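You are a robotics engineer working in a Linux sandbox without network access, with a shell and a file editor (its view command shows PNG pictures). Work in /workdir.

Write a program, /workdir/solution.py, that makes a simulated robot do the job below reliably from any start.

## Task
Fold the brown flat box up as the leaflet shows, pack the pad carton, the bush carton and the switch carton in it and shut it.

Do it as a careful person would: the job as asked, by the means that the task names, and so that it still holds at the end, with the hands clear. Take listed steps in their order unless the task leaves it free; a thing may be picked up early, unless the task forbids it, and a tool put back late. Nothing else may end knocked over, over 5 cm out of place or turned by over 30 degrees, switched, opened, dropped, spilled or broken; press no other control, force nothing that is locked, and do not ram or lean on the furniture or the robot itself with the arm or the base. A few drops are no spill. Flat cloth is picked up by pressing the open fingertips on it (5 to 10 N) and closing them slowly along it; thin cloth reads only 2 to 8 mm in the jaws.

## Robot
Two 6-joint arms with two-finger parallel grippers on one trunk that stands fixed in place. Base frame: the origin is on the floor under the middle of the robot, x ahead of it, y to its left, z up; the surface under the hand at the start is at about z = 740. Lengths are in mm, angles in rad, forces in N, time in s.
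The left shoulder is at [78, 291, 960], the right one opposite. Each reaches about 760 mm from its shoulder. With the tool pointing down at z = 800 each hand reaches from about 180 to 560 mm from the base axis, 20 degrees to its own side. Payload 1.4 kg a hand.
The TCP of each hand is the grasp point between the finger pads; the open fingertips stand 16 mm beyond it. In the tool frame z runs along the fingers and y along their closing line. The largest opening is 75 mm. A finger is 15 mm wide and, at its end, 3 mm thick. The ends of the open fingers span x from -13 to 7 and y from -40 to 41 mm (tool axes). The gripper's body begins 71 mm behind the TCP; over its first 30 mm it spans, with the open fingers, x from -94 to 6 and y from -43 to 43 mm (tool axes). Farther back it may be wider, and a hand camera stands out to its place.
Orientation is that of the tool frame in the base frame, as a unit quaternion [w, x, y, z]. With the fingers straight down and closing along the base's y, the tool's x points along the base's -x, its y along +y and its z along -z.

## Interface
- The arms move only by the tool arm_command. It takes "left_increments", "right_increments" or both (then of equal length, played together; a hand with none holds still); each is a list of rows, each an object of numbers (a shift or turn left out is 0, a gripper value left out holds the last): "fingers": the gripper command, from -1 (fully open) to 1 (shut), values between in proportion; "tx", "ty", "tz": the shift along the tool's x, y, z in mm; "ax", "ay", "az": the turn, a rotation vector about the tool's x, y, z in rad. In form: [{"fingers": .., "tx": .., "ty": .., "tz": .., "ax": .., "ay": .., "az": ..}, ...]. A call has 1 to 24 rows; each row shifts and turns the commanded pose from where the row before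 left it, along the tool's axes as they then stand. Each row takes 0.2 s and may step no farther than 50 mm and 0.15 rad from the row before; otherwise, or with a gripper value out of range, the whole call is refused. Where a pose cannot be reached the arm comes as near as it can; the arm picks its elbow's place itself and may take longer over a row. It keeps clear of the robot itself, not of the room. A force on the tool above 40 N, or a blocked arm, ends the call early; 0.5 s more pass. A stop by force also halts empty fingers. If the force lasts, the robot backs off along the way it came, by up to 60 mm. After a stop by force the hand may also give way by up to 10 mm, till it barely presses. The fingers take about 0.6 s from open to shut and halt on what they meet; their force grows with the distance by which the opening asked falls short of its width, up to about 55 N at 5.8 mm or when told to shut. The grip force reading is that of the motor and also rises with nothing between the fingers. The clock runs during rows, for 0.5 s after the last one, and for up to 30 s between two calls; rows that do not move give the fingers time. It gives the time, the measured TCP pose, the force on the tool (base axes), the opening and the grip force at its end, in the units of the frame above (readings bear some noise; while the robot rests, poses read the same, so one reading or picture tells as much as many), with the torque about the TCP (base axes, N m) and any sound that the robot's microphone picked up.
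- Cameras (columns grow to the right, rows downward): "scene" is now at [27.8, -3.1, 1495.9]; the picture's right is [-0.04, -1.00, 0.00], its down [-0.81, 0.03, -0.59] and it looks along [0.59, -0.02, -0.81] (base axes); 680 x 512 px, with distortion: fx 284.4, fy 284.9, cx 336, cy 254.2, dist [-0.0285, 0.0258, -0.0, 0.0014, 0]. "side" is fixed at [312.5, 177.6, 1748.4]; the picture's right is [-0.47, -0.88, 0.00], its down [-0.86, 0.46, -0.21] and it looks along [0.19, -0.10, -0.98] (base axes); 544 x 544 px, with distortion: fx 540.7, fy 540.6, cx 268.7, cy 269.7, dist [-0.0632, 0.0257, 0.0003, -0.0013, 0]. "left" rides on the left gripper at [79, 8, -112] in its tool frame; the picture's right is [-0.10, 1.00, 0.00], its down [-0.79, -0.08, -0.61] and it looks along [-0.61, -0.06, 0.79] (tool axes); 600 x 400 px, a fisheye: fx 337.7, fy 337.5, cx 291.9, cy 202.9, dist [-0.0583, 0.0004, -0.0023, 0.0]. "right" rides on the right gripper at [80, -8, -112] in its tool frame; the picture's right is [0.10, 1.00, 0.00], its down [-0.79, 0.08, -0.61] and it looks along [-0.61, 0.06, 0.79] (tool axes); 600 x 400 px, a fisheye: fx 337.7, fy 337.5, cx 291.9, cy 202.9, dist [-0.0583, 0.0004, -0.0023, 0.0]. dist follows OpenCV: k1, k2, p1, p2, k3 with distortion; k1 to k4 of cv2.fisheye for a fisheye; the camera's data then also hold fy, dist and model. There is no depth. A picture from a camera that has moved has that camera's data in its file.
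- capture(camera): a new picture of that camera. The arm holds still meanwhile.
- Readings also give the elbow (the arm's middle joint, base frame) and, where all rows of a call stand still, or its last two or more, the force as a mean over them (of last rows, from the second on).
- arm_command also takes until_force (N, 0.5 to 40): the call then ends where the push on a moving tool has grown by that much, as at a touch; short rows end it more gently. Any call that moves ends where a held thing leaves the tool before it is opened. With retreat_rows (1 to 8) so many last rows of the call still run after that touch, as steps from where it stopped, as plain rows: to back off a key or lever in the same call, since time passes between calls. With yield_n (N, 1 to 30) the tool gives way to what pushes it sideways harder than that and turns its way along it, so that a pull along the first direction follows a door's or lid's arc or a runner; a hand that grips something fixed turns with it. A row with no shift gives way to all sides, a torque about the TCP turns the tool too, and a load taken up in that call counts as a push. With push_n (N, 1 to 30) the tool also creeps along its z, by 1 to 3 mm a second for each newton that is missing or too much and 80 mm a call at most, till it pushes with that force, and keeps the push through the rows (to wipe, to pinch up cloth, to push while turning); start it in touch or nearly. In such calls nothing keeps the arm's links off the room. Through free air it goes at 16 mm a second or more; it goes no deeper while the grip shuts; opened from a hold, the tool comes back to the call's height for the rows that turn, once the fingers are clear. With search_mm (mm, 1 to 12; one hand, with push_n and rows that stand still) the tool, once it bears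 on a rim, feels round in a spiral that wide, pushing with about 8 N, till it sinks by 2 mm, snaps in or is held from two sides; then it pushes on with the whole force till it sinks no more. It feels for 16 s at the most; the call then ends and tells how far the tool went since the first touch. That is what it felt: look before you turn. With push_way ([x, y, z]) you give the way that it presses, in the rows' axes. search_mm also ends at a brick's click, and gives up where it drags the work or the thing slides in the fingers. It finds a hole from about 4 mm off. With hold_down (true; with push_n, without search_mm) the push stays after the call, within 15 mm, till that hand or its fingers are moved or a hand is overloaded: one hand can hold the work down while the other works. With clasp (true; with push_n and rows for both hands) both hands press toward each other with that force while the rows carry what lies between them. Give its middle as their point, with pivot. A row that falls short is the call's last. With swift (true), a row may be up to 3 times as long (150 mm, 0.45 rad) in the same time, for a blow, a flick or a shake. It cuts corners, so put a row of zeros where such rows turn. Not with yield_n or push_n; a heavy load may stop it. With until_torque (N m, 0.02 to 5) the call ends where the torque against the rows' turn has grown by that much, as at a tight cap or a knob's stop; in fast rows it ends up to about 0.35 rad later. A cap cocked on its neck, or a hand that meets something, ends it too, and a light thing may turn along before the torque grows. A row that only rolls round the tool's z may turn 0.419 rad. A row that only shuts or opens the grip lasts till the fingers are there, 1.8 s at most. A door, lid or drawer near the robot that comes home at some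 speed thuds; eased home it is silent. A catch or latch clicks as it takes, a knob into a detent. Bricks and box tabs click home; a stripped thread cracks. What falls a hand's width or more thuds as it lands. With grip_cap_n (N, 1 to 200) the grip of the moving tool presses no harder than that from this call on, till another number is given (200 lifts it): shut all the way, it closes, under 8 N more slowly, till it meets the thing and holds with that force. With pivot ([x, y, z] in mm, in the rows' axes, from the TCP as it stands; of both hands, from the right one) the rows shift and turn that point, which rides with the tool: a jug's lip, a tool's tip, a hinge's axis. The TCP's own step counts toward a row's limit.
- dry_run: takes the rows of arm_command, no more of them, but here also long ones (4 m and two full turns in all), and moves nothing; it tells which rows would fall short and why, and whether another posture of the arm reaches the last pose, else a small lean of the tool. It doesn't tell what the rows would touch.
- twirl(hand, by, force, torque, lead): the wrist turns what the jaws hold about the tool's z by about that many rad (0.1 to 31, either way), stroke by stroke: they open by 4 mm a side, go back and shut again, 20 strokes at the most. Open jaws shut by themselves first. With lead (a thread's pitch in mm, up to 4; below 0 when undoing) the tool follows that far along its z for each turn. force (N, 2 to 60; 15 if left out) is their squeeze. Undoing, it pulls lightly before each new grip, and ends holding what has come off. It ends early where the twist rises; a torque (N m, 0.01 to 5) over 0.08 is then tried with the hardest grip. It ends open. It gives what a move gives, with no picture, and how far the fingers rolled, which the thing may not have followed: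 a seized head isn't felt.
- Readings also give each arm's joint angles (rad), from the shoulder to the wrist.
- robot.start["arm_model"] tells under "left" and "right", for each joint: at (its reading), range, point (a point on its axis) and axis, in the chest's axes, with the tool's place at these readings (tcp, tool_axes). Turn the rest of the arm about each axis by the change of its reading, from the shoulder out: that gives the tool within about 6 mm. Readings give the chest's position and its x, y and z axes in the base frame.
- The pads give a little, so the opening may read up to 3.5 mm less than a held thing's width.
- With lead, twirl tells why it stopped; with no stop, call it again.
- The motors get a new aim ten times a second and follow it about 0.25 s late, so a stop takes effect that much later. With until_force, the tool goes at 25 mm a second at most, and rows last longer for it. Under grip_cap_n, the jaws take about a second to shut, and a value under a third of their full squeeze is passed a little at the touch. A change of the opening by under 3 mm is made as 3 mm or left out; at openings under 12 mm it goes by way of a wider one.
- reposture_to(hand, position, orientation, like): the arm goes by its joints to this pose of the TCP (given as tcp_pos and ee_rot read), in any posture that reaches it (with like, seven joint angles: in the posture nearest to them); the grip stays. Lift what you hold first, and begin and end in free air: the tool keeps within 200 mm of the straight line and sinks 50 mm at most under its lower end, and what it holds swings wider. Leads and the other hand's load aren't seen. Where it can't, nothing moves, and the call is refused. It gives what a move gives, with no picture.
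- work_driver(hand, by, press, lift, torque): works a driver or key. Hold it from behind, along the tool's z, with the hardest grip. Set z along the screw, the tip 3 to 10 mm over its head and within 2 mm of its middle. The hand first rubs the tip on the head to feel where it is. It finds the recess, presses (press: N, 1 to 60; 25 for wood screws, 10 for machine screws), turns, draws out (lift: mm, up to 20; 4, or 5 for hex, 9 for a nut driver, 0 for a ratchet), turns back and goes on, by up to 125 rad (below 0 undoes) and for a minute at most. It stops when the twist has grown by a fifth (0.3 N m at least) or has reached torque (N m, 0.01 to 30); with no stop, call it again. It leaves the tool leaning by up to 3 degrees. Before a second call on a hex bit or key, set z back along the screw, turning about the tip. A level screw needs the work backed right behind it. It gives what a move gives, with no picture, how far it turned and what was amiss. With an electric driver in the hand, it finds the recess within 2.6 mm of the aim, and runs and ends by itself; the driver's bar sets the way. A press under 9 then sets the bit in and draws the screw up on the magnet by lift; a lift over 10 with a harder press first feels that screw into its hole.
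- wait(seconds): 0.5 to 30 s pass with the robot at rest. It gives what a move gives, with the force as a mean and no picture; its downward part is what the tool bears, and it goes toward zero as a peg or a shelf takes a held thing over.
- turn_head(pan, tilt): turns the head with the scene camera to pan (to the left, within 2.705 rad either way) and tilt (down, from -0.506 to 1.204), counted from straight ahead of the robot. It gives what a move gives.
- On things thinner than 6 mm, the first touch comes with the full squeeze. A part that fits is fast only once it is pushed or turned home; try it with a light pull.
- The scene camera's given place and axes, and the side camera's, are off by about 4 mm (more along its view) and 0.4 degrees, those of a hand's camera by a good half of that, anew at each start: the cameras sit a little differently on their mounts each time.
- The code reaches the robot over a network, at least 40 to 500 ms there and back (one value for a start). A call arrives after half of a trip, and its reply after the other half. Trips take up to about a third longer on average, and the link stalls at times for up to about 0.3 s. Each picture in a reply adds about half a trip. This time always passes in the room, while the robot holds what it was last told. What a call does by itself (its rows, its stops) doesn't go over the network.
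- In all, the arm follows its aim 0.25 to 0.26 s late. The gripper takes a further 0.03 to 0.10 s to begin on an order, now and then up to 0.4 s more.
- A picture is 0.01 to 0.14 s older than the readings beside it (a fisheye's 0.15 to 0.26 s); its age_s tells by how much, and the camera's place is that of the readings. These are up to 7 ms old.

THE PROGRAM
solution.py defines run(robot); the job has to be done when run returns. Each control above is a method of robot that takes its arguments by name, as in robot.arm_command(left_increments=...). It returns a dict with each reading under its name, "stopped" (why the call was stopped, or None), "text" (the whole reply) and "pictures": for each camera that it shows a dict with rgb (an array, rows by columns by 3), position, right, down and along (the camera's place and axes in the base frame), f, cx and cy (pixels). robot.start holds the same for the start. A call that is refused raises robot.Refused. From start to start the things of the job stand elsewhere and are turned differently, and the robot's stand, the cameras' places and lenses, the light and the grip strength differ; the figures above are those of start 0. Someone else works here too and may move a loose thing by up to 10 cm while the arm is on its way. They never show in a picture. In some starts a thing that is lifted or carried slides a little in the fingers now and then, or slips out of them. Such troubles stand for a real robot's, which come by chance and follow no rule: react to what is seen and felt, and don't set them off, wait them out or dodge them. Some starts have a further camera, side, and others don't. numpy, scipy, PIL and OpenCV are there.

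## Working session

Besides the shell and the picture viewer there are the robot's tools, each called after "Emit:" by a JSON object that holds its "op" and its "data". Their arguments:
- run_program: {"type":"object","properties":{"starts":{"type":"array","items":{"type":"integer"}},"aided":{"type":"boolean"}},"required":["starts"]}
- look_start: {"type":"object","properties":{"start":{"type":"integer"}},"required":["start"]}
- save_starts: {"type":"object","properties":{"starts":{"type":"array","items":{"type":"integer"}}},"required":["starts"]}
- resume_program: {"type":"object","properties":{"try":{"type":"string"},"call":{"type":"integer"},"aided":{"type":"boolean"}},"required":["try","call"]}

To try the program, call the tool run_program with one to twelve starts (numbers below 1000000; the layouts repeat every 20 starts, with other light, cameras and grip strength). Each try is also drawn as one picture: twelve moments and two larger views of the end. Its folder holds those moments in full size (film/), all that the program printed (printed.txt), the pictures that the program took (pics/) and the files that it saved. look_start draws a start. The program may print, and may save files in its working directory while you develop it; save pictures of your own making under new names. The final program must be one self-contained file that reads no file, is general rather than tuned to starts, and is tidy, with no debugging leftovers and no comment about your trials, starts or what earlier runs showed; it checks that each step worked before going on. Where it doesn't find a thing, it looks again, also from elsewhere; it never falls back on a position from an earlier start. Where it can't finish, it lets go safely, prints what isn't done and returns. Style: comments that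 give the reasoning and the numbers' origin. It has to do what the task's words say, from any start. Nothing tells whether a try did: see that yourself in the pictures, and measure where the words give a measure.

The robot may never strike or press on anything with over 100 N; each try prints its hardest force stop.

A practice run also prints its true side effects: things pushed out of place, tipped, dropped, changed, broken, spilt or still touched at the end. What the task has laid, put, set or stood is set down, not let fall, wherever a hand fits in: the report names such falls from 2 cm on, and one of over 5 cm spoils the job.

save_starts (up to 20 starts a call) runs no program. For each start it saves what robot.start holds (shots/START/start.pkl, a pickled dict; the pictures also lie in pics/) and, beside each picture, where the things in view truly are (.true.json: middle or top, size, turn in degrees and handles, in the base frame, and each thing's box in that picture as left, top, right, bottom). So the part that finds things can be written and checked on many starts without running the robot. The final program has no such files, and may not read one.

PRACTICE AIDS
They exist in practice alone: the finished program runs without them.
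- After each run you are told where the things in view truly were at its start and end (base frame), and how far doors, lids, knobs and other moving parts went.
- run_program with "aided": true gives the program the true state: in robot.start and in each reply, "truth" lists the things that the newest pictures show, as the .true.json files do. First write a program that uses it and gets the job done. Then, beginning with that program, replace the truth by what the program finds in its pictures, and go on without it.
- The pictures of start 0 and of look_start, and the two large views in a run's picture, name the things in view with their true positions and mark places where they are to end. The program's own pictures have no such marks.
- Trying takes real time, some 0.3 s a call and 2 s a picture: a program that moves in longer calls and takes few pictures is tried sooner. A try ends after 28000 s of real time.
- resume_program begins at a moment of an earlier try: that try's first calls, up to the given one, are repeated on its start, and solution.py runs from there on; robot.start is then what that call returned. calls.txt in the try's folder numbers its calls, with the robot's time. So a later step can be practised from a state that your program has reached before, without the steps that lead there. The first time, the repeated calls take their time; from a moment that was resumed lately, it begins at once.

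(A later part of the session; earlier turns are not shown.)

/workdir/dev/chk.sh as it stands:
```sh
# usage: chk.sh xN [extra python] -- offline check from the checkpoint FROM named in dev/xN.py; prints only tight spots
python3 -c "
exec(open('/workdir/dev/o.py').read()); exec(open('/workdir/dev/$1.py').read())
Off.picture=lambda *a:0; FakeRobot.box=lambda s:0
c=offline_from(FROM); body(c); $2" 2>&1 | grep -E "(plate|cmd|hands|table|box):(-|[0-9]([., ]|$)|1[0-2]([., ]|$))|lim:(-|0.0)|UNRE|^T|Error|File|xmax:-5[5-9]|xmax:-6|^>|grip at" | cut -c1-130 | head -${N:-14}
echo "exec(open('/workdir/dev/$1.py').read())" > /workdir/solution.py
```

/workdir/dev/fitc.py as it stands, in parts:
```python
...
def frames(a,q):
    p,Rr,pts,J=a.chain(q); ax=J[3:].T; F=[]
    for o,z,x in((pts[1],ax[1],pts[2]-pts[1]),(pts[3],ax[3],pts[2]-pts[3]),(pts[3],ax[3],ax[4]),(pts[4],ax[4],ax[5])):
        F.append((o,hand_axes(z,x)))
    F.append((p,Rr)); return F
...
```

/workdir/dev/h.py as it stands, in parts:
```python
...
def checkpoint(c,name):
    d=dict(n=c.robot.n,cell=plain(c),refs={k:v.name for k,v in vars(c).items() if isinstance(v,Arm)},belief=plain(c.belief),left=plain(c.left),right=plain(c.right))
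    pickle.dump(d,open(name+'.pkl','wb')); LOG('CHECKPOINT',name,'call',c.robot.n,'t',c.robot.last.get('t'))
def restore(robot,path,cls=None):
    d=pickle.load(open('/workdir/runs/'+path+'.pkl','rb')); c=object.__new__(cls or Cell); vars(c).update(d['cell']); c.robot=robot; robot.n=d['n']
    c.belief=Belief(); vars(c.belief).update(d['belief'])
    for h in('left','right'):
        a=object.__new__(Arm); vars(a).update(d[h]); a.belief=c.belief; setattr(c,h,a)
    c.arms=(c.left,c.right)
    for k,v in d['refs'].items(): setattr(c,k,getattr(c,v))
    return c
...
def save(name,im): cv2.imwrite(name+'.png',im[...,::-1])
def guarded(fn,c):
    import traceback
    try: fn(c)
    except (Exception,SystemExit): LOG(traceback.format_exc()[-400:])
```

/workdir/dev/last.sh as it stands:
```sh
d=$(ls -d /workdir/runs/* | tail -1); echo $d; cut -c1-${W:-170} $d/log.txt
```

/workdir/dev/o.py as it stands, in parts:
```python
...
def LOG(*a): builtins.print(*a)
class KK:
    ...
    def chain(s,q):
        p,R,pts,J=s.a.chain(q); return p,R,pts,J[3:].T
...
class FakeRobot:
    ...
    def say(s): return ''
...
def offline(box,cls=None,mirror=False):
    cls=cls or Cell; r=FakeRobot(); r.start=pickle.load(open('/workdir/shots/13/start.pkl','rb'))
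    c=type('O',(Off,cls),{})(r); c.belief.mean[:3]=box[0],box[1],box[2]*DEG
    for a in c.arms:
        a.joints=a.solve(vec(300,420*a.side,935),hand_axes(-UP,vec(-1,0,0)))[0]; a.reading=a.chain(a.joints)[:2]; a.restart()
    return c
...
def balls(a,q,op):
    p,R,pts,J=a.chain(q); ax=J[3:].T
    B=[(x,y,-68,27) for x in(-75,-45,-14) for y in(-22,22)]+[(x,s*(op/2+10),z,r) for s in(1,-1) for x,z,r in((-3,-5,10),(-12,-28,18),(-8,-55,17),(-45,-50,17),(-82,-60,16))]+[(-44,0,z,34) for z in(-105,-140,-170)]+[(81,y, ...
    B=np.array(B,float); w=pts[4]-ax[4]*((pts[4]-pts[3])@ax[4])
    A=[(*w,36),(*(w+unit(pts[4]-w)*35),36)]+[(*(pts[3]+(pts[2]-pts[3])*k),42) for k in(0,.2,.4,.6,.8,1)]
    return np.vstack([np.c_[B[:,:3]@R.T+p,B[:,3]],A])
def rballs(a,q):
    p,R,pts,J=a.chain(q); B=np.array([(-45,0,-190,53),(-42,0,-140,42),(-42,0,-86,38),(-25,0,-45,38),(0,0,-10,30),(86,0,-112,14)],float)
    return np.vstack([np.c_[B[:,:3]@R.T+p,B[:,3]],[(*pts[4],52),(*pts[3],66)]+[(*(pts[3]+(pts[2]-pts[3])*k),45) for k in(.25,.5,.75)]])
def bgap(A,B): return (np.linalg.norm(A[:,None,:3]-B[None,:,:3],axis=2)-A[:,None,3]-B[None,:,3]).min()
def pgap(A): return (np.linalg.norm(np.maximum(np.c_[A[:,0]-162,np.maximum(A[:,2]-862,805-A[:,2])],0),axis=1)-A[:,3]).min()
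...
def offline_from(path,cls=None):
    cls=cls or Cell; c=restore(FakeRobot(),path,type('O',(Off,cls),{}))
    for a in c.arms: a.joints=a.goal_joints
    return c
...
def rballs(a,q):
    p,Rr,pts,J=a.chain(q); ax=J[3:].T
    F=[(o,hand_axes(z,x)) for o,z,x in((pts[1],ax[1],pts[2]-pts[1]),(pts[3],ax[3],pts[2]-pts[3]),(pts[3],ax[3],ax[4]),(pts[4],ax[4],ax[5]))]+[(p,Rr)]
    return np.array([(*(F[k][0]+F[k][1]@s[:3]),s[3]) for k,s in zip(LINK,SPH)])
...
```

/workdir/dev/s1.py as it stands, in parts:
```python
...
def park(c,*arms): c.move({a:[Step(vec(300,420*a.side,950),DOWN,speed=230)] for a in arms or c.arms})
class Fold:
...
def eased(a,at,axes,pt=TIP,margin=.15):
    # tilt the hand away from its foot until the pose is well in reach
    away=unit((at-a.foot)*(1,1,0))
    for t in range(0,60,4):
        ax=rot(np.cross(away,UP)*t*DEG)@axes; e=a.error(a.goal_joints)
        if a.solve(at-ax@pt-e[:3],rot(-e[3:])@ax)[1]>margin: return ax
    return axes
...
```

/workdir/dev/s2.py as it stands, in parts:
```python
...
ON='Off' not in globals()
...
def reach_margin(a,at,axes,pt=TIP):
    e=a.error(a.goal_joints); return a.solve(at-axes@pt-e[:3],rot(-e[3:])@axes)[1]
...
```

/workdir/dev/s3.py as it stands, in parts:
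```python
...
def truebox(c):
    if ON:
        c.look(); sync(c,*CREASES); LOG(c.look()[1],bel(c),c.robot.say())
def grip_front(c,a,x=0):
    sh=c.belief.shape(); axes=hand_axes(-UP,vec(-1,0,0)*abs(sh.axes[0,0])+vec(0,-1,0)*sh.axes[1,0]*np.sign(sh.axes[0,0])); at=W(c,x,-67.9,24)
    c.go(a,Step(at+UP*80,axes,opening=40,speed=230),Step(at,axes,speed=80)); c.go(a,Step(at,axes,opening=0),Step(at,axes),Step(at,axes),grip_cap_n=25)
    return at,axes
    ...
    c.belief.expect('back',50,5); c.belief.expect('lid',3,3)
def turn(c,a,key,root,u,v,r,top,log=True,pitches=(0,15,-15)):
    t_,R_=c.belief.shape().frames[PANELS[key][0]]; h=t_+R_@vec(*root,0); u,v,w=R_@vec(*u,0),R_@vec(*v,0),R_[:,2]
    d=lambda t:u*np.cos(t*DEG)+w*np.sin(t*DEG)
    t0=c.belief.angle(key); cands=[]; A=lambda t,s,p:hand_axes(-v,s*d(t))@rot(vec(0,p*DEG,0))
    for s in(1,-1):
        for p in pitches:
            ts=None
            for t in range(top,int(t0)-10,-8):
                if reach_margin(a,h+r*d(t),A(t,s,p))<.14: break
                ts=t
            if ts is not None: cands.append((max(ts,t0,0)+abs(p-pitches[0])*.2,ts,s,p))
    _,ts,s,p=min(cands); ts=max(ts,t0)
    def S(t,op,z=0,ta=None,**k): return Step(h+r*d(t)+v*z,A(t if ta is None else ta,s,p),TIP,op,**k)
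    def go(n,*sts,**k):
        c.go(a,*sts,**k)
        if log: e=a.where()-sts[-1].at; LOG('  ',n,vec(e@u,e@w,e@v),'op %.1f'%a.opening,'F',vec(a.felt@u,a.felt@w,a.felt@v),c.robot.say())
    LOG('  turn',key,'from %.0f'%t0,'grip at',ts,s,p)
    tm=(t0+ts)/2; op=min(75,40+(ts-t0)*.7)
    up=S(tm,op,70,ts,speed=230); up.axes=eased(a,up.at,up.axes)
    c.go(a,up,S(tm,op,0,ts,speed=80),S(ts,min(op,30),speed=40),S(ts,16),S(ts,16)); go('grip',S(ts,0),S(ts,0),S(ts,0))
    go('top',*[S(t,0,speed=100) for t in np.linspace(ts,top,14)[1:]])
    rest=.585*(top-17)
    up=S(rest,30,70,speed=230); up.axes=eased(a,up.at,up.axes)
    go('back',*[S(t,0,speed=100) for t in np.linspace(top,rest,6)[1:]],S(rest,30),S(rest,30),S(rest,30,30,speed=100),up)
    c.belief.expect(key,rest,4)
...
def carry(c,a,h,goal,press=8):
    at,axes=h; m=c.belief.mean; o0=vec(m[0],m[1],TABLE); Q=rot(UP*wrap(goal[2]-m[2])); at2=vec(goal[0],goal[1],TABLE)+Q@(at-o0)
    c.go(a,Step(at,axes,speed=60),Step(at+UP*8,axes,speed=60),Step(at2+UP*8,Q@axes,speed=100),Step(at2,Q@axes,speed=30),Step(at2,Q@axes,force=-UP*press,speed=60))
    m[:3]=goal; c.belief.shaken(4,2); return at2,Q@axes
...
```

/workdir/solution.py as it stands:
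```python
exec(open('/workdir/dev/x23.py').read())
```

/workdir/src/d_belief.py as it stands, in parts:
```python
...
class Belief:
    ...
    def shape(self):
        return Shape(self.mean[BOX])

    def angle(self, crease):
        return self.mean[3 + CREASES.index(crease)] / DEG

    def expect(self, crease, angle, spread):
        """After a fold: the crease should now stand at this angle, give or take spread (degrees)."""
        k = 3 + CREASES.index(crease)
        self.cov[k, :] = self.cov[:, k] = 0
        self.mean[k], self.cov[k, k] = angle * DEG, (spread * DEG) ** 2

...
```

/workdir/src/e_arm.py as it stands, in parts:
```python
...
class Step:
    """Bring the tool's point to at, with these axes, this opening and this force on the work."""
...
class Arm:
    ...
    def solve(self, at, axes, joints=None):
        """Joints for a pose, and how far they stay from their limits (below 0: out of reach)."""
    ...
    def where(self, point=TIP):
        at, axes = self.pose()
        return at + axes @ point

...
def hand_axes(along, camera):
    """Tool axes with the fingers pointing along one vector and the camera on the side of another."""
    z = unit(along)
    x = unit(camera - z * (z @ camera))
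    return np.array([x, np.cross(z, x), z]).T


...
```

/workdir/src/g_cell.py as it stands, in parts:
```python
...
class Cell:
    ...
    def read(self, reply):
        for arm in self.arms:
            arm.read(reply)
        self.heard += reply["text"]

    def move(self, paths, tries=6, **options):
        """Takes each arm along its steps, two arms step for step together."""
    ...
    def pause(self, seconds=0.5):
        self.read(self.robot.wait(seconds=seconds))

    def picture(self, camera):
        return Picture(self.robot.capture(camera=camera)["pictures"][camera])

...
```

```bash
cd /workdir && cat > dev/s4.py <<'EOF'
exec(open('/workdir/dev/s3.py').read())
class Lid:
    def __init__(s,c,a,psi=20):
        s.c,s.a,s.psi=c,a,psi; s.f=Fold(c,0,71.5,(0,1),.5); s.near=c.belief.shape().axes[:,0]*-np.sign(c.belief.shape().axes[0,0])
    def crease(s,be,la): return s.f.hinge+51*s.f.rad(be)+133*s.f.rad(la)
    def S(s,be,la,ph=None,op=0,r=18,pull=0,F=0,speed=100,shift=ZERO):
        ph=la if ph is None else ph; f=s.f
        ax=hand_axes(-f.rad(ph)*np.cos(s.psi*DEG)-s.near*np.sin(s.psi*DEG),s.near)
        return Step(s.crease(be,la)+r*f.rad(ph)+shift,ax,TIP,op,pull*f.rad(la)+F*f.tan(la),speed)
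    def go(s,n,*sts,**k):
        c=s.c; c.go(s.a,*sts,**k); e=s.a.where()-sts[-1].at
        if ON: c.picture('scene'); LOG('  ',n,e@s.f.M,'op %.1f'%s.a.opening,'F',(s.a.felt@s.f.M).round(),c.robot.say())
def raise_back(c,L,R,h,tilt=32):
    at,axes=h; l=Lid(c,R); f=l.f; piv=W(c,0,-73,0); Q=lambda t:rot(f.M[:,1]*-t*DEG)
    T=lambda t,**k:Step(piv+Q(t)@(at-piv),Q(t)@axes,speed=100,**k); sh=lambda t:piv+Q(t)@(f.hinge-piv)-f.hinge
    c.go(L,*[T(t) for t in np.linspace(0,tilt,5)[1:]])
    be,la=tilt-4,tilt-6
    c.go(R,l.S(be,la,la+10,70,r=90,speed=230,shift=sh(tilt))); l.go('at',l.S(be,la,la+5,70,shift=sh(tilt)),l.S(be,la,la+5,20,shift=sh(tilt)),l.S(be,la,la+5,0,shift=sh(tilt)),l.S(be,la,la+5,0,shift=sh(tilt)),grip_cap_n=200)
    ts=np.linspace(tilt,0,5)[1:]
    c.move({L:[T(t) for t in ts]+[T(0,force=-UP*8)],R:[l.S(be,la+4,la+5,shift=sh(t)) for t in ts]+[l.S(be,la+4,la+5)]})
    l.go('half',*[l.S(b,b+8,pull=1.5,F=.7) for b in(35,48,60)])
    l.go('up',*[l.S(b,b+10,pull=1.5,F=.8) for b in(72,83,92)]); c.pause(3)
    l.go('prefold',*[l.S(b,102,pull=p,F=1) for b,p in((75,0),(60,-1),(45,-2.5),(28,-4))]); c.pause(3)
    l.go('rest',l.S(33,88,pull=-2),l.S(39,73),l.S(39,73,op=40),l.S(39,73,op=40),l.S(39,73,op=40,r=80))
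    c.belief.expect('back',39,5); c.belief.expect('lid',34,5)
def fold_flap(c,a,be1=20,la1=32,ph1=160,psi=20):
    l=Lid(c,a,psi); be=c.belief.angle('back'); la=be+c.belief.angle('lid')
    c.go(a,l.S(be,la,op=60,r=90,speed=230)); l.go('at',l.S(be,la,op=60),l.S(be,la,op=20),l.S(be,la),l.S(be,la),grip_cap_n=200)
    mix=lambda k,p0,p1:np.array(p0)*(1-k)+np.array(p1)*k
    top=(be1,la1,ph1)
    l.go('top',*[l.S(*mix(k,(be,la,la),top),F=-1.2*k) for k in np.linspace(0,1,9)[1:]]); c.pause(5)
    rest=.6*(ph1-la1-17); end=(be-5,la-18,la-18+rest)
    l.go('rest',*[l.S(*mix(k,top,end)) for k in np.linspace(0,1,5)[1:]],l.S(*end,op=30),l.S(*end,op=30),l.S(*end,op=30,r=70))
    c.belief.expect('back',end[0],5); c.belief.expect('lid',end[1]-end[0],5); c.belief.expect('flap',rest,5)
def wing(c,a,sx,top=160): turn(c,a,('wing',sx),(97*sx,222),(sx,0),(0,1),31,top)
EOF
cat > dev/x24.py <<'EOF'
exec(open('/workdir/dev/s4.py').read())
def body(c):
    L,R=c.arms
    h=grip_front(c,L); raise_back(c,L,R,h); park(c,R); h=carry(c,L,h,vec(400,110,152*DEG))
    if ON: c.h=h; truebox(c); checkpoint(c,'back')
    for sx in(1,-1): wing(c,R,sx)
    park(c,R); c.h=h=carry(c,L,h,vec(385,20,190*DEG))
    if ON: truebox(c); checkpoint(c,'wings')
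    fold_flap(c,R); park(c,R)
    if ON: truebox(c); checkpoint(c,'flap')
FROM='074_start13/front'
def run(robot):
    c=restore(Spy(robot),FROM); guarded(body,c)
EOF
N=30 sh dev/chk.sh x24
```

```text
   0 grip_front box:9.3,mid+,top
   1 grip_front box:-0.9,mid+,top
   2 raise_back box:-0.1,mid-,top
   5 raise_back box:-0.9,mid+,top
   7 go lim:0.17,r hands:7.6,arm,body cmd:3
   11 carry box:-0.9,mid+,top
  turn ('wing', 1) from 0 grip at 0.17468237395779412 -1 0
   12 turn plate:29.5,mid+,plate box:6.3,mid+,w+
   13 go plate:35.0,mid+,plate box:4.7,mid-,w+
   14 go cmd:4 box:-7.4,body,flap
   15 go cmd:5 box:-4.8,body,flap
  turn ('wing', -1) from 0 grip at 0.19207214171400389 -1 0
   16 turn box:10.8,mid+,w-
   17 go box:10.8,mid+,w-
   18 go box:-8.0,body,flap
   19 go lim:0.25,r box:-6.4,body,flap
   21 carry box:-1.5,mid-,top
   23 go box:-0.9,mid+,flap
   24 go lim:0.25,r hands:19.0,arm,arm cmd:-9 box:-14.6,body,flap
   25 go lim:0.25,r hands:29.3,arm,arm cmd:-8 box:-13.7,body,flap
```

```bash
cd /workdir && cat >> dev/s4.py <<'EOF'
def grip_front(c,a,x=0,pitch=0,cam=1):
    sh=c.belief.shape(); near=sh.axes[:,0]*-np.sign(sh.axes[0,0]); axes=hand_axes(-UP*np.cos(pitch*DEG)-near*np.sin(pitch*DEG),near*cam); at=W(c,0,-67.9,24)+near*x
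    c.go(a,Step(at+UP*80,axes,opening=40,speed=230),Step(at,axes,speed=80)); c.go(a,Step(at,axes,opening=0),Step(at,axes),Step(at,axes),grip_cap_n=25)
    return at,axes
EOF
cat > dev/t.py <<'EOF'
exec(open('/workdir/dev/o.py').read()); exec(open('/workdir/dev/s4.py').read())
c=offline((368,0,180)); L,R=c.arms
def Q(a,sts):
    q=None; o=[]
    for st in sts:
        q,m=a.solve(st.at-st.axes@TIP,st.axes,q); o.append((q,m))
    return o
def holders():
    sh=c.belief.shape(); near=sh.axes[:,0]*-np.sign(sh.axes[0,0]); H={}
    for x in(-60,0,60):
        for p in(-15,0,20,35):
            for cam in(1,-1):
                ax=hand_axes(-UP*np.cos(p*DEG)-near*np.sin(p*DEG),near*cam); q,m=L.solve(W(c,0,-67.9,24)+near*x-ax@TIP,ax)
                if m>.15 and pgap(balls(L,q,10))>15: H[x,p,cam]=(rballs(L,q),balls(L,q,10))
    return H
for name,poses,pts in (('raise',((368,0,180),),((28,26,31),(92,102,96),(28,102,96))),('flap',((385,20,190),(385,20,180),(400,0,200),(400,60,170)),((39,73,73),(30,50,115),(20,32,160)))):
  res=[]
  for pose in poses:
    c.belief.mean[:3]=pose[0],pose[1],pose[2]*DEG; H=holders()
    for psi in(-15,0,20,35):
        l=Lid(c,R,psi); o=Q(R,[l.S(*p) for p in pts]); m=min(m for q,m in o)
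        if m<.12 or min(pgap(balls(R,q,10)) for q,_ in o)<15: continue
        for k,(rb,b) in H.items(): res.append((round(min(bgap(rb,rballs(R,q)) for q,_ in o)),round(min(bgap(b,balls(R,q,10)) for q,_ in o)),pose,psi,k,float(round(m,2))))
  LOG(name); [LOG(r) for r in sorted(res)[::-1][:9]]
EOF
python3 dev/t.py
```

```text
raise
(29, 27, (368, 0, 180), 35, (-60, 35, 1), 0.48)
(25, 29, (368, 0, 180), 20, (0, 35, 1), 0.39)
(24, 26, (368, 0, 180), 20, (0, -15, 1), 0.39)
(21, 31, (368, 0, 180), 20, (-60, 0, 1), 0.39)
(18, 20, (368, 0, 180), 35, (0, 20, 1), 0.48)
(18, 20, (368, 0, 180), 20, (-60, 20, 1), 0.39)
(16, 41, (368, 0, 180), 35, (-60, 0, 1), 0.48)
(16, 20, (368, 0, 180), 35, (0, 35, 1), 0.48)
(16, 17, (368, 0, 180), 35, (0, 0, 1), 0.48)
flap
(63, 49, (400, 0, 200), 35, (-60, 0, 1), 0.4)
(62, 60, (400, 0, 200), 35, (-60, -15, 1), 0.4)
(59, 43, (400, 0, 200), 35, (0, -15, 1), 0.4)
(51, 50, (400, 0, 200), 35, (0, 0, 1), 0.4)
(48, 38, (400, 0, 200), 20, (60, 20, -1), 0.3)
(47, 55, (400, 0, 200), 35, (-60, 20, 1), 0.4)
(40, 29, (400, 0, 200), 20, (-60, -15, 1), 0.3)
(38, 32, (400, 0, 200), 20, (0, 35, -1), 0.3)
(35, 33, (385, 20, 180), 35, (-60, 0, 1), 0.29)
```

```bash
cd /workdir && sed -i 's/psi=20/psi=28/g; s/def grip_front(c,a,x=0,pitch/def grip_front(c,a,x=-55,pitch/' dev/s4.py && sed -i 's/vec(385,20,190\*DEG)/vec(395,0,198*DEG)/' dev/x24.py && N=30 sh dev/chk.sh x24
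```

```text
   0 grip_front box:9.7,mid+,top
   1 grip_front box:-0.8,mid+,top
   2 raise_back box:0.2,mid-,top
   5 raise_back plate:28.7,cam,plate box:-0.8,mid+,top
   7 go hands:15.7,arm,body cmd:-9
   8 go hands:23.7,arm,body cmd:10
   11 carry box:-0.8,mid+,top xmax:-562
  turn ('wing', 1) from 0 grip at 0.17468237395779412 -1 0
   12 turn plate:29.5,mid+,plate box:6.3,mid+,w+
   13 go plate:35.0,mid+,plate box:4.7,mid-,w+
   14 go hands:52.3,arm,arm cmd:-9 box:-7.4,body,flap
   15 go hands:52.2,arm,arm cmd:-8 box:-4.8,body,flap
  turn ('wing', -1) from 0 grip at 0.19207214171400389 -1 0
   16 turn box:10.8,mid+,w-
   17 go box:10.8,mid+,w-
   18 go hands:52.4,motor,body cmd:59 box:-8.0,body,flap
   19 go lim:0.25,r hands:47.5,motor,body box:-6.4,body,flap
   21 carry box:-1.2,mid-,top xmax:-562
   23 go box:-2.1,mid+,flap
   24 go hands:40.8,body,arm cmd:40 box:-14.9,body,flap
   25 go hands:55.1,cam,arm cmd:32 box:-14.8,body,flap
```

```bash
cd /workdir && cat > dev/t.py <<'EOF'
exec(open('/workdir/dev/o.py').read()); exec(open('/workdir/dev/s4.py').read())
c=offline((368,0,180)); L,R=c.arms
c.belief.expect('back',39,1); c.belief.expect('lid',34,1)
def Q(a,sts):
    q=None; o=[]
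    for at,ax in sts:
        q,m=a.solve(at-ax@TIP,ax,q); o.append((q,m))
    return o
def holders():
    sh=c.belief.shape(); near=sh.axes[:,0]*-np.sign(sh.axes[0,0]); H={}
    for x in(-55,0,55):
        for p in(-15,0,15,30):
            for cam in(1,-1):
                ax=hand_axes(-UP*np.cos(p*DEG)-near*np.sin(p*DEG),near*cam); q,m=L.solve(W(c,0,-67.9,24)+near*x-ax@TIP,ax)
                ql=q+L.chain(q)[3].T@(np.r_[-8*UP,0,0,0]/1000)/STIFFNESS
                if m>.15 and pgap(balls(L,q,10))>15: H[x,p,cam]=(rballs(L,ql),balls(L,q,10))
    return H
best={}
def score(name,pose,tag,o):
    m=min(m for q,m in o)
    if m<.12 or min(pgap(balls(R,q,10)) for q,_ in o)<15: return
    for k,(rb,b) in holders().items():
        g=min(min(bgap(rb,rballs(R,q)) for q,_ in o),10+min(bgap(b,balls(R,q,10)) for q,_ in o))
        best.setdefault(k,{}).setdefault(name,[]).append((round(g),pose,tag,float(round(m,2))))
for name,poses,pts in (('raise',((368,0,180),(380,0,195),(380,60,165)),((28,26,31),(90,98,88),(28,100,92))),('flap',((385,20,190),(395,0,200)),((39,73,73),(30,50,115),(20,32,160)))):
  for pose in poses:
    c.belief.mean[:3]=pose[0],pose[1],pose[2]*DEG
    for psi in(0,15,30):
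        l=Lid(c,R,psi); score(name,pose,psi,Q(R,[(l.S(*p).at,l.S(*p).axes) for p in pts]))
for pose in((400,110,152),(400,110,162),(400,60,155),(380,110,160)):
    c.belief.mean[:3]=pose[0],pose[1],pose[2]*DEG; t_,R_=c.belief.shape().frames['lid']; o=[]
    for sx in(1,-1):
        h=t_+R_@vec(97*sx,222,0); u,v,w=R_[:,0]*sx,R_[:,1],R_[:,2]; d=lambda t:u*np.cos(t*DEG)+w*np.sin(t*DEG)
        o+=Q(R,[(h+31*d(t)+v*z,hand_axes(-v,-d(t))) for t,z in((-3,50),(40,0),(85,50),(125,0),(160,0))])
    score('wing',pose,0,o)
rows=[(min(max(v)[0] for v in b.values()),k,[max(v) for v in b.values()]) for k,b in best.items() if len(b)==3]
for r in sorted(rows)[::-1][:7]: LOG(r)
EOF
python3 dev/t.py
```

```text
(36, (0, -15, 1), [(68, (380, 0, 195), 30, 0.43), (48, (395, 0, 200), 30, 0.34), (36, (400, 110, 162), 0, 0.26)])
(34, (-55, 0, 1), [(69, (380, 0, 195), 30, 0.43), (49, (395, 0, 200), 30, 0.34), (34, (400, 110, 162), 0, 0.26)])
(33, (-55, 15, 1), [(49, (380, 0, 195), 30, 0.43), (33, (395, 0, 200), 30, 0.34), (40, (400, 110, 162), 0, 0.26)])
(25, (0, 0, 1), [(44, (368, 0, 180), 30, 0.47), (25, (395, 0, 200), 30, 0.34), (37, (400, 110, 162), 0, 0.26)])
(10, (55, -15, 1), [(44, (368, 0, 180), 30, 0.47), (10, (395, 0, 200), 30, 0.34), (34, (400, 110, 162), 0, 0.26)])
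(4, (-55, 30, 1), [(57, (368, 0, 180), 30, 0.47), (4, (385, 20, 190), 30, 0.27), (49, (400, 110, 162), 0, 0.26)])
(3, (0, 15, 1), [(46, (368, 0, 180), 15, 0.45), (3, (385, 20, 190), 30, 0.27), (52, (400, 110, 162), 0, 0.26)])
```

```bash
cd /workdir && sed -i "s/l.S(b,b+8,pull=1.5,F=.7)/l.S(b,b+8,b+4,pull=1.5,F=.7)/; s/l.S(b,b+10,pull=1.5,F=.8) for b in(72,83,92)/l.S(b,b+10,b+2,pull=1.5,F=.8) for b in(72,82,90)/; s/l.S(b,102,pull=p,F=1)/l.S(b,100,94,pull=p,F=1)/" dev/s4.py && sed -i 's/h=grip_front(c,L); raise_back/h=carry(c,L,grip_front(c,L),vec(385,0,195*DEG),0); c.look(); raise_back/; s/vec(400,110,152\*DEG)/vec(400,110,162*DEG)/' dev/x24.py && N=30 sh dev/chk.sh x24
```

```text
   0 grip_front box:9.7,mid+,top
   1 grip_front box:-0.8,mid+,top
   2 carry box:-0.8,mid+,top
   3 raise_back box:0.0,mid-,top
   6 raise_back box:-1.0,mid+,top
   12 carry box:-1.0,mid+,top xmax:-555
  turn ('wing', 1) from 0 grip at 0.17468237395779412 -1 0
   13 turn lim:0.28,r plate:34.9,mid+,plate box:3.6,mid-,w+
   14 go box:3.6,mid-,w+
   15 go cmd:22 box:-7.8,body,flap
   16 go cmd:24 box:-5.1,mid-,flap
  turn ('wing', -1) from 0 grip at 56 -1 0
   17 turn lim:0.22,r box:12.6,mid+,w- xmax:-543
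   18 go lim:0.22,r box:12.6,mid+,w- xmax:-524
   19 go lim:0.16,r hands:52.3,motor,body box:-7.8,body,flap
   20 go lim:0.21,r hands:48.9,motor,body box:-6.3,body,flap
   22 carry box:-1.3,mid-,top xmax:-555
   24 go box:-2.1,mid+,flap
   25 go hands:40.8,body,arm cmd:40 box:-14.9,body,flap
   26 go hands:55.1,cam,arm cmd:32 box:-14.8,body,flap
```

```bash
cd /workdir && cat > dev/t.py <<'EOF'
exec(open('/workdir/dev/o.py').read()); exec(open('/workdir/dev/s4.py').read())
c=offline_from('074_start13/front'); L,R=c.arms
c.belief.expect('back',39,1); c.belief.expect('lid',34,1)
for pose in((400,110,162),(385,110,160),(385,90,157)):
    c.belief.mean[:3]=pose[0],pose[1],pose[2]*DEG; t_,R_=c.belief.shape().frames['lid']
    for sx in(1,-1):
      for p in(0,10):
        h=t_+R_@vec(97*sx,222,0); u,v,w=R_[:,0]*sx,R_[:,1],R_[:,2]; d=lambda t:u*np.cos(t*DEG)+w*np.sin(t*DEG)
        LOG(pose,sx,p,[int(100*reach_margin(R,h+31*d(t),hand_axes(-v,-d(t))@rot(vec(0,p*DEG,0)))) for t in range(0,170,20)])
EOF
python3 dev/t.py
```

```text
(400, 110, 162) 1 0 [35, 70, 81, 77, 73, 71, 71, 73, 76]
(400, 110, 162) 1 10 [45, 78, 70, 58, 49, 44, 44, 48, 56]
(400, 110, 162) -1 0 [36, 28, 24, 25, 32, 41, 50, 56, 20]
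(400, 110, 162) -1 10 [-100, -100, -100, -100, -100, 14, 37, 57, 29]
(385, 110, 160) 1 0 [45, 79, 83, 78, 75, 73, 74, 76, 79]
(385, 110, 160) 1 10 [55, 81, 69, 58, 51, 47, 48, 53, 61]
(385, 110, 160) -1 0 [47, 41, 37, 38, 42, 48, 56, 62, 27]
(385, 110, 160) -1 10 [19, -3, -100, -100, 3, 24, 42, 60, 36]
(385, 90, 157) 1 0 [51, 84, 84, 80, 77, 76, 76, 78, 82]
(385, 90, 157) 1 10 [61, 81, 69, 60, 53, 50, 51, 57, 65]
(385, 90, 157) -1 0 [53, 48, 45, 45, 48, 54, 60, 65, 30]
(385, 90, 157) -1 10 [29, 15, 6, 7, 17, 31, 47, 63, 39]
```

```bash
cd /workdir && sed -i 's/vec(400,110,162\*DEG)/vec(385,100,159*DEG)/' dev/x24.py && N=30 sh dev/chk.sh x24 | grep -E "grip at|cmd|plate"
```

```text
  turn ('wing', 1) from 0 grip at 0.17468237395779412 -1 0
   13 turn plate:26.0,mid+,plate box:4.2,mid-,w+
   14 go plate:31.1,mid+,plate box:4.1,mid+,w+
   15 go cmd:18 plate:39.3,mid+,plate box:-7.8,body,flap
   16 go cmd:20 box:-4.9,body,flap
  turn ('wing', -1) from 0 grip at 0.19207214171400389 -1 0
   19 go lim:0.24,r hands:53.1,motor,body cmd:59 box:-8.0,body,flap
   25 go hands:40.8,body,arm cmd:40 box:-14.9,body,flap
   26 go hands:55.1,cam,arm cmd:32 box:-14.8,body,flap
```

Emit:
{"op": "resume_program", "data": {"try": "074_start13", "call": 228, "aided": true}}

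```text
start 13: the program ran to its end; ended at 544 s after 50 calls; force stops 0; side effects: kit box front is still touched; kit box inner is still touched; picture: runs/075_start13/film.png
truly, at the start (base frame, mm): brown flat box middle [374.0, 34.0, 741.0], turned 172.0 degrees; pad carton middle [377.0, 341.0, 748.0], turned -11.0 degrees; brown flat box inside top [374.0, 32.0, 743.0], turned 172.0 degrees; bush carton middle [601.0, -307.0, 750.0], turned 54.0 degrees; switch carton middle [410.0, -372.0, 751.0], turned -56.0 degrees; brown flat box lid flap middle [335.0, -240.0, 741.0], turned to 0.0 degrees (shut 90.0, open 0.0); brown flat box lid middle [348.0, -153.0, 741.0], turned to -0.0 degrees (shut 90.0, open 0.0); brown flat box right side middle [248.0, 52.0, 741.0], turned to 0.0 degrees (shut 90.0, open 0.0); brown flat box right lid wing middle [232.0, -140.0, 741.0], turned to 0.0 degrees (shut 90.0, open 0.0); brown flat box right front ear middle [262.0, 148.0, 741.0], turned to -0.0 degrees (shut 90.0, open 0.0); brown flat box left lid wing middle [462.0, -173.0, 741.0], turned to 0.0 degrees (shut 90.0, open 0.0); brown flat box right back ear middle [235.0, -44.0, 741.0], turned to 0.0 degrees (shut 90.0, open 0.0); brown flat box back wall middle [360.0, -62.0, 741.0], turned to -0.0 degrees (shut 90.0, open 0.0); brown flat box front wall middle [388.0, 130.0, 741.0], turned to -0.0 degrees (shut 90.0, open 0.0); brown flat box wall top middle [392.0, 159.0, 741.0], turned to -0.0 degrees (shut 90.0, open 0.0); brown flat box inner wall middle [396.0, 187.0, 741.0], turned to -0.0 degrees (shut 90.0, open 0.0)
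truly, at the end (base frame, mm): brown flat box middle [396.0, -3.0, 742.0], turned -162.0 degrees; pad carton middle [377.0, 341.0, 748.0], turned -11.0 degrees; brown flat box inside top [396.0, -4.0, 743.0], turned -162.0 degrees; bush carton middle [601.0, -307.0, 750.0], turned 54.0 degrees; switch carton middle [410.0, -372.0, 751.0], turned -56.0 degrees; brown flat box left front ear middle [443.0, 85.0, 767.0], turned to 89.6 degrees (shut 90.0, open 0.0); brown flat box inner wall middle [375.0, 59.0, 768.0], turned to 98.6 degrees (shut 90.0, open 0.0); brown flat box front wall middle [373.0, 66.0, 767.0], turned to 89.6 degrees (shut 90.0, open 0.0); brown flat box wall top middle [374.0, 62.0, 793.0], turned to 81.9 degrees (shut 90.0, open 0.0); brown flat box left side middle [492.0, 29.0, 767.0], turned to 90.5 degrees (shut 90.0, open 0.0); brown flat box right front ear middle [306.0, 40.0, 767.0], turned to 89.6 degrees (shut 90.0, open 0.0); brown flat box left back ear middle [486.0, -45.0, 767.0], turned to 90.2 degrees (shut 90.0, open 0.0); brown flat box right side middle [299.0, -34.0, 767.0], turned to 90.6 degrees (shut 90.0, open 0.0); brown flat box back wall middle [425.0, -93.0, 752.0], turned to 23.9 degrees (shut 90.0, open 0.0); brown flat box right back ear middle [348.0, -89.0, 767.0], turned to 91.5 degrees (shut 90.0, open 0.0); brown flat box left lid wing middle [538.0, -115.0, 827.0], turned to 80.7 degrees (shut 90.0, open 0.0)
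truly, parts that move: brown flat box lid flap turns from 90 (shut) to 0 (open) degrees: 0 at the start, -20.3 to 126.6 on the way, 70.3 at the end; brown flat box lid turns from 90 (shut) to 0 (open) degrees: -0 at the start, -2 to 64.2 on the way, 23.9 at the end; brown flat box right side turns from 90 (shut) to 0 (open) degrees: 0 at the start, 0 to 93.3 on the way, 90.6 at the end; brown flat box right lid wing turns from 90 (shut) to 0 (open) degrees: 0 at the start, -0.3 to 154.9 on the way, 80.1 at the end; brown flat box right front ear turns from 90 (shut) to 0 (open) degrees: -0 at the start, -32.7 to 166.1 on the way, 89.6 at the end; brown flat box left lid wing turns from 90 (shut) to 0 (open) degrees: 0 at the start, -0.2 to 154.7 on the way, 80.7 at the end; brown flat box right back ear turns from 90 (shut) to 0 (open) degrees: 0 at the start, -32.7 to 165.4 on the way, 91.5 at the end; brown flat box back wall turns from 90 (shut) to 0 (open) degrees: -0 at the start, -6.9 to 90.5 on the way, 23.9 at the end
```

```bash
cd /workdir && W=200 sh dev/last.sh
```

```text
/workdir/runs/075_start13
   at [-0.1 -2.3 -0.3] op 2.2 F [ 2. -0.  0.] #236 box [383, 8, 779] -165.0 t32 front=90 top=80 inner=101 lid=-2 flap=5 s-=90 e+-=90 e-+=90 e--=90
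   ! 237 heard: click, click
   half [ 3.4 -2.3  4. ] op 2.0 F [ 3. -2.  1.] #239 box [388, -5, 743] -165.0 t1 lid=13 flap=-2
   up [-0.9 -3.5  5.8] op 2.0 F [ 2. -3.  0.] #241 box [389, -5, 742] -164.0 t1 back=90 lid=9 flap=-6
   prefold [-0.4 -0.8 13.6] op 2.0 F [ 1. -3.  6.] #244 box [389, -5, 741] -164.0 t0 lid=61 flap=-3
   rest [-0.6 -1.7 -4.2] op 40.0 F [-2.  0. -1.] #247 box [390, -5, 742] -164.0 t0 back=36 lid=32 flap=1 s+=91
(137, 243) belief [386.   99.1 159.6] front=90 top=81 inner=99 back=36 lid=32 s+=91 e++=92 e+-=90 s-=90 e-+=90 e--=90 #251 box [388, 98, 742] 159.0 t0 top=81 inner=99 e++=92
CHECKPOINT back call 251 t None
  turn ('wing', 1) from 0 grip at 0.44025876345493253 -1 0
   grip [ 1.  -0.3 -2.6] op 2.0 F [-0.5  0.2  0.6] #254 
   top [-0.9  2.5 -4.3] op 2.2 F [ 0.   3.6 -2. ] #256 box [387, 99, 742] 158.0 t0 flap=-19 w+=155
   back [ 1.9 -2.7 -3.9] op 30.0 F [-0.1 -0.5 -0.8] #257 box [388, 98, 742] 159.0 t0 flap=-6 w+=80
  turn ('wing', -1) from -0 grip at -0.33684575604400085 -1 0
   grip [-1.2 -0.5 -2.4] op 2.2 F [0.4 0.7 0. ] #260 
   top [ 0.7 -2.1 -3.2] op 2.2 F [ 2.5  4.3 -1.2] #262 box [388, 97, 741] 160.0 t0 back=30 lid=37 flap=-20 w-=155
   back [-1.1 -2.6 -4.2] op 30.0 F [-0.8 -2.  -0.8] #263 box [388, 97, 742] 159.0 t0 lid=33 flap=-7 w-=81
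(121, 209) belief [397.3   0.  198.6] front=90 top=82 inner=99 back=34 lid=32 s+=91 w+=84 e++=92 e+-=90 s-=90 w-=81 e-+=90 e--=90 #267 box [395, -1, 742] -162.0 t1 back=35
CHECKPOINT wings call 267 t None
   at [ 1.  -0.8 -1.5] op 2.2 F [1. 0. 1.] #270 box [395, -1, 742] -162.0 t0 lid=30 flap=4
   top [-4.   2.1 -6.8] op 2.2 F [-3.  2.  2.] #272 box [395, -2, 741] -162.0 t0 lid=19 flap=126
   rest [-0.1 -1.5 -3.4] op 30.2 F [ 2. -2. -2.] #275 box [396, -3, 742] -162.0 t0 lid=24 flap=70
(153, 237) belief [397.1  -0.2 198.4] front=90 top=82 inner=99 back=24 lid=24 flap=69 s+=91 w+=84 e++=92 e+-=90 s-=90 w-=82 e-+=90 e--=90 #278 back=24
CHECKPOINT flap call 278 t None
```

```bash
cd /workdir
ls runs/075_start13/pics | tail -3; f=$(ls runs/075_start13/pics/*scene.png | tail -1); python3 -c "
from PIL import Image
im=Image.open('$f').crop((200,130,520,400)).resize((800,675),Image.LANCZOS); im.save('pics/m.png')"
```

```text
319_scene.png
320_scene.json
320_scene.png
```

View /workdir/pics/m.png

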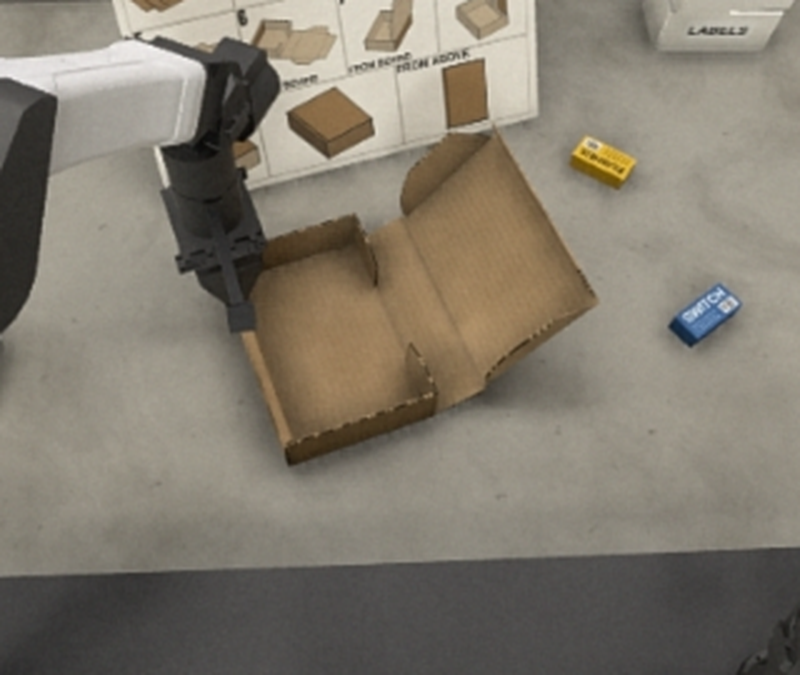

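```bash
cd /workdir && sed -i "s/    rest=.585\*(top-17)$/    c.pause(10); rest=.585*(top-17)/" dev/s3.py && sed -i "s/def turn(c,a,key,root,u,v,r,top,log=True,pitches=(0,15,-15))/def turn(c,a,key,root,u,v,r,top,log=True,pitches=(0,))/" dev/s3.py && cat >> dev/s4.py <<'EOF'
def wing(c,a,sx,top=168,p=0): turn(c,a,('wing',sx),(97*sx,224),(sx,0),(0,1),31,top,pitches=(p,))
def let_go(c,a,h):
    at,axes=h; c.go(a,Step(at,axes,speed=60),Step(at,axes,opening=30),Step(at,axes),Step(at+UP*70,axes))
def shut(c,L,R):
    f=Fold(c,0,71.5,(0,1),.5); cam=vec(-1,0,0); be0=c.belief.angle('back'); la0=be0+c.belief.angle('lid')
    def S(la,lean,op,be=None,a=22,F=0,Fu=0,gap=0,speed=100):
        be=np.interp(la,(la0,150),(be0,76)) if be is None else be
        C=f.hinge+51*f.rad(be)+133*f.rad(la); axes=f.axes(-lean,cam); h=axes[:,2]; n=f.tan(la)
        tip=C+(a*h if h@n<0 else -a*f.rad(la))-1.5*n+gap*f.out
        return Step(tip,axes,vec(0,np.sign(axes[:,1]@f.out)*op/2,15),op,F*n+Fu*f.out,speed)
    def go(n,*sts,r=None):
        c.move({L:sts,R:[r]*len(sts)} if r else {L:sts})
        if ON: c.picture('scene'); LOG('  ',n,(L.where(sts[-1].point)-sts[-1].at)@f.M,'op %.1f'%L.opening,'F',(L.felt@f.M).round(),(R.where()-r.at)@f.M if r else '',c.robot.say())
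    s0=S(la0,0,70,gap=20); up=Step(s0.at+UP*80,s0.axes,s0.point,70,speed=230); up.axes=eased(L,up.at,up.axes,up.point)
    c.go(L,up,s0); go('up',*[S(la,0,70,F=.4) for la in np.linspace(la0,95,4)])
    go('over',S(110,4,70,F=.5),S(125,10,70,F=.6)); go('140',S(140,16,70,F=.8)); go('150',S(150,20,70,F=1))
    ax=f.axes(18,cam); B=lambda u,z=38,F=0,**k:Step(f.hinge+u*f.out+z*UP,ax,TIP,0,-F*f.out,**k)
    c.go(R,B(45,110,speed=230),B(35)); go('fence',S(153,20,70,88,F=1),r=B(4,F=1,speed=40))
    go('flap',S(155,22,45,88,F=1,Fu=1),S(156,24,29,88,F=.5,Fu=2.5),r=B(4,F=3.5))
    go('in',S(161,26,29,88,F=1,Fu=2.5,speed=30),S(165,26,29,88,F=1.5,Fu=2.5,speed=30),r=B(4,F=3.5))
    go('free',S(166,5,40,88,F=1.5,speed=30),r=B(4,F=1.5))
    go('down',S(173,0,40,90,F=2,speed=30),r=B(4,F=1.5)); go('home',S(180,0,40,90,F=4,speed=30),r=B(4,F=1.5))
    go('press',S(180,0,40,90,F=10,speed=30),r=B(4,F=1.5)); c.pause(3)
    go('off',S(180,0,40,90),r=B(30)); st=S(180,0,40,90); st.at=st.at+UP*90; go('away',st,r=B(50,120)); c.pause(10); truebox(c)
EOF
cat > dev/x25.py <<'EOF'
exec(open('/workdir/dev/s4.py').read())
def body(c):
    L,R=c.arms; h=c.h; L.step=Step(*h,force=-UP*8)
    for sx in(1,-1): wing(c,R,sx,p=-12)
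    park(c,R); c.h=h=carry(c,L,h,vec(395,0,198*DEG))
    fold_flap(c,R); park(c,R); h=carry(c,L,h,vec(368,80,180*DEG)); let_go(c,L,h); park(c,L)
    if ON: truebox(c); checkpoint(c,'flap')
    shut(c,L,R)
FROM='075_start13/back'
def run(robot):
    c=restore(Spy(robot),FROM); guarded(body,c)
EOF
N=30 sh dev/chk.sh x25
```

```text
Traceback (most recent call last):
  File "<string>", line 4, in <module>
  File "<string>", line 4, in body
  File "<string>", line 40, in wing
  File "<string>", line 46, in turn
  File "<string>", line 37, in go
  File "/workdir/src/g_cell.py", line 56, in go
  File "<string>", line 28, in move
  File "/workdir/src/e_arm.py", line 170, in plan
  File "/workdir/src/e_arm.py", line 137, in joints_for
Trouble: the right arm cannot reach [425. -49. 892.]
  turn ('wing', 1) from 0 grip at 0.44025876345493253 -1 -12
   0 turn lim:0.24,r plate:25.4,mid+,plate box:3.8,mid-,w+
   1 go lim:0.28,r plate:31.8,mid+,plate box:2.7,mid-,w+
   2 go box:-8.5,mid-,flap
   3 go box:-6.1,mid-,flap
  turn ('wing', -1) from -0 grip at 120 1 -12
   4 turn lim:0.19,r box:-9.5,mid-,flap
   5 go lim:0.19,r box:-2.3,mid-,flap
   6 go lim:0.26,r box:-10.4,mid-,flap
   UNREACHABLE the right arm cannot reach [425. -49. 892.]
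```

```bash
cd /workdir && sed -i 's/p=-12/p=0/' dev/x25.py; N=30 sh dev/chk.sh x25
```

```text
Traceback (most recent call last):
  File "<string>", line 4, in <module>
  File "<string>", line 4, in body
  File "<string>", line 40, in wing
  File "<string>", line 46, in turn
  File "<string>", line 37, in go
  File "/workdir/src/g_cell.py", line 56, in go
  File "<string>", line 28, in move
  File "/workdir/src/e_arm.py", line 170, in plan
  File "/workdir/src/e_arm.py", line 137, in joints_for
Trouble: the right arm cannot reach [425. -52. 891.]
  turn ('wing', 1) from 0 grip at 0.44025876345493253 -1 0
   0 turn plate:20.0,mid+,plate box:5.2,mid-,w+
   1 go plate:26.0,mid+,plate box:5.2,mid+,w+
   2 go cmd:47 plate:35.2,mid+,plate box:-7.6,body,flap
   3 go cmd:49 box:-5.8,mid-,flap
  turn ('wing', -1) from -0 grip at 112 1 0
   4 turn lim:0.12,r box:-10.0,mid-,flap
   5 go lim:0.12,r box:-4.5,body,flap
   6 go lim:0.21,r box:-10.1,mid-,flap
   UNREACHABLE the right arm cannot reach [425. -52. 891.]
```

```bash
cd /workdir && python3 - <<'EOF'
s=open('dev/x25.py').read()
s=s.replace("    for sx in(1,-1): wing(c,R,sx,p=0)\n","    wing(c,R,1); h=carry(c,L,h,vec(380,100,147*DEG)); wing(c,R,-1)\n")
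open('dev/x25.py','w').write(s)
EOF
N=30 sh dev/chk.sh x25
```

```text
Traceback (most recent call last):
  File "<string>", line 4, in <module>
  File "<string>", line 8, in body
  File "<string>", line 54, in shut
  File "/workdir/src/g_cell.py", line 56, in go
  File "<string>", line 28, in move
  File "/workdir/src/e_arm.py", line 170, in plan
  File "/workdir/src/e_arm.py", line 137, in joints_for
Trouble: the left arm cannot reach [ 367. -105.  898.]
  turn ('wing', 1) from 0 grip at 0.44025876345493253 -1 0
   0 turn plate:20.0,mid+,plate box:5.2,mid-,w+
   1 go plate:26.0,mid+,plate box:5.2,mid+,w+
   2 go cmd:47 plate:35.2,mid+,plate box:-7.6,body,flap
   3 go cmd:49 box:-5.8,mid-,flap
   4 carry cmd:51 box:0.2,mid+,top xmax:-546
  turn ('wing', -1) from -0 grip at -0.33684575604400085 -1 0
   5 turn box:11.0,mid+,w-
   6 go box:11.0,mid+,w-
   7 go box:-7.7,body,flap
   8 go box:-6.2,body,flap
   10 carry box:0.4,mid+,top xmax:-546
   12 go box:-1.6,mid+,flap
   13 go hands:42.0,body,arm cmd:43 box:-14.9,body,flap
   14 go cmd:37 box:-13.3,body,flap
   16 carry box:-0.1,mid+,top
   17 let_go box:-0.3,mid+,top
   UNREACHABLE the left arm cannot reach [ 367. -105.  898.]
```

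```bash
cd /workdir && sed -i 's/vec(368,80,180\*DEG)/vec(368,115,180*DEG)/' dev/x25.py; sed -i 's/axes=f.axes(-lean,cam); h=axes/axes=f.axes(-lean,cam,-10); h=axes/' dev/s4.py; N=30 sh dev/chk.sh x25 | tail -n +13
```

```text
   12 go box:-1.6,mid+,flap
   13 go hands:42.0,body,arm cmd:43 box:-14.9,body,flap
   14 go cmd:37 box:-13.3,body,flap
   16 carry box:-0.1,mid+,top
   17 let_go box:-0.1,mid+,top
   19 shut box:11.0,body,flap
   20 shut box:-2.3,mid-,flap
   24 shut box:-9.0,body,w-
   25 shut box:-10.3,body,w-
   26 shut box:-10.3,body,w-
   27 shut box:-10.3,body,w-
   28 shut box:-10.3,body,w-
   29 shut cmd:57 box:-10.3,body,w-
   30 shut cmd:57 box:-10.3,body,w-
   31 shut box:-10.3,body,w-
   32 shut box:-9.2,body,w-
   33 shut box:6.5,body,flap
```

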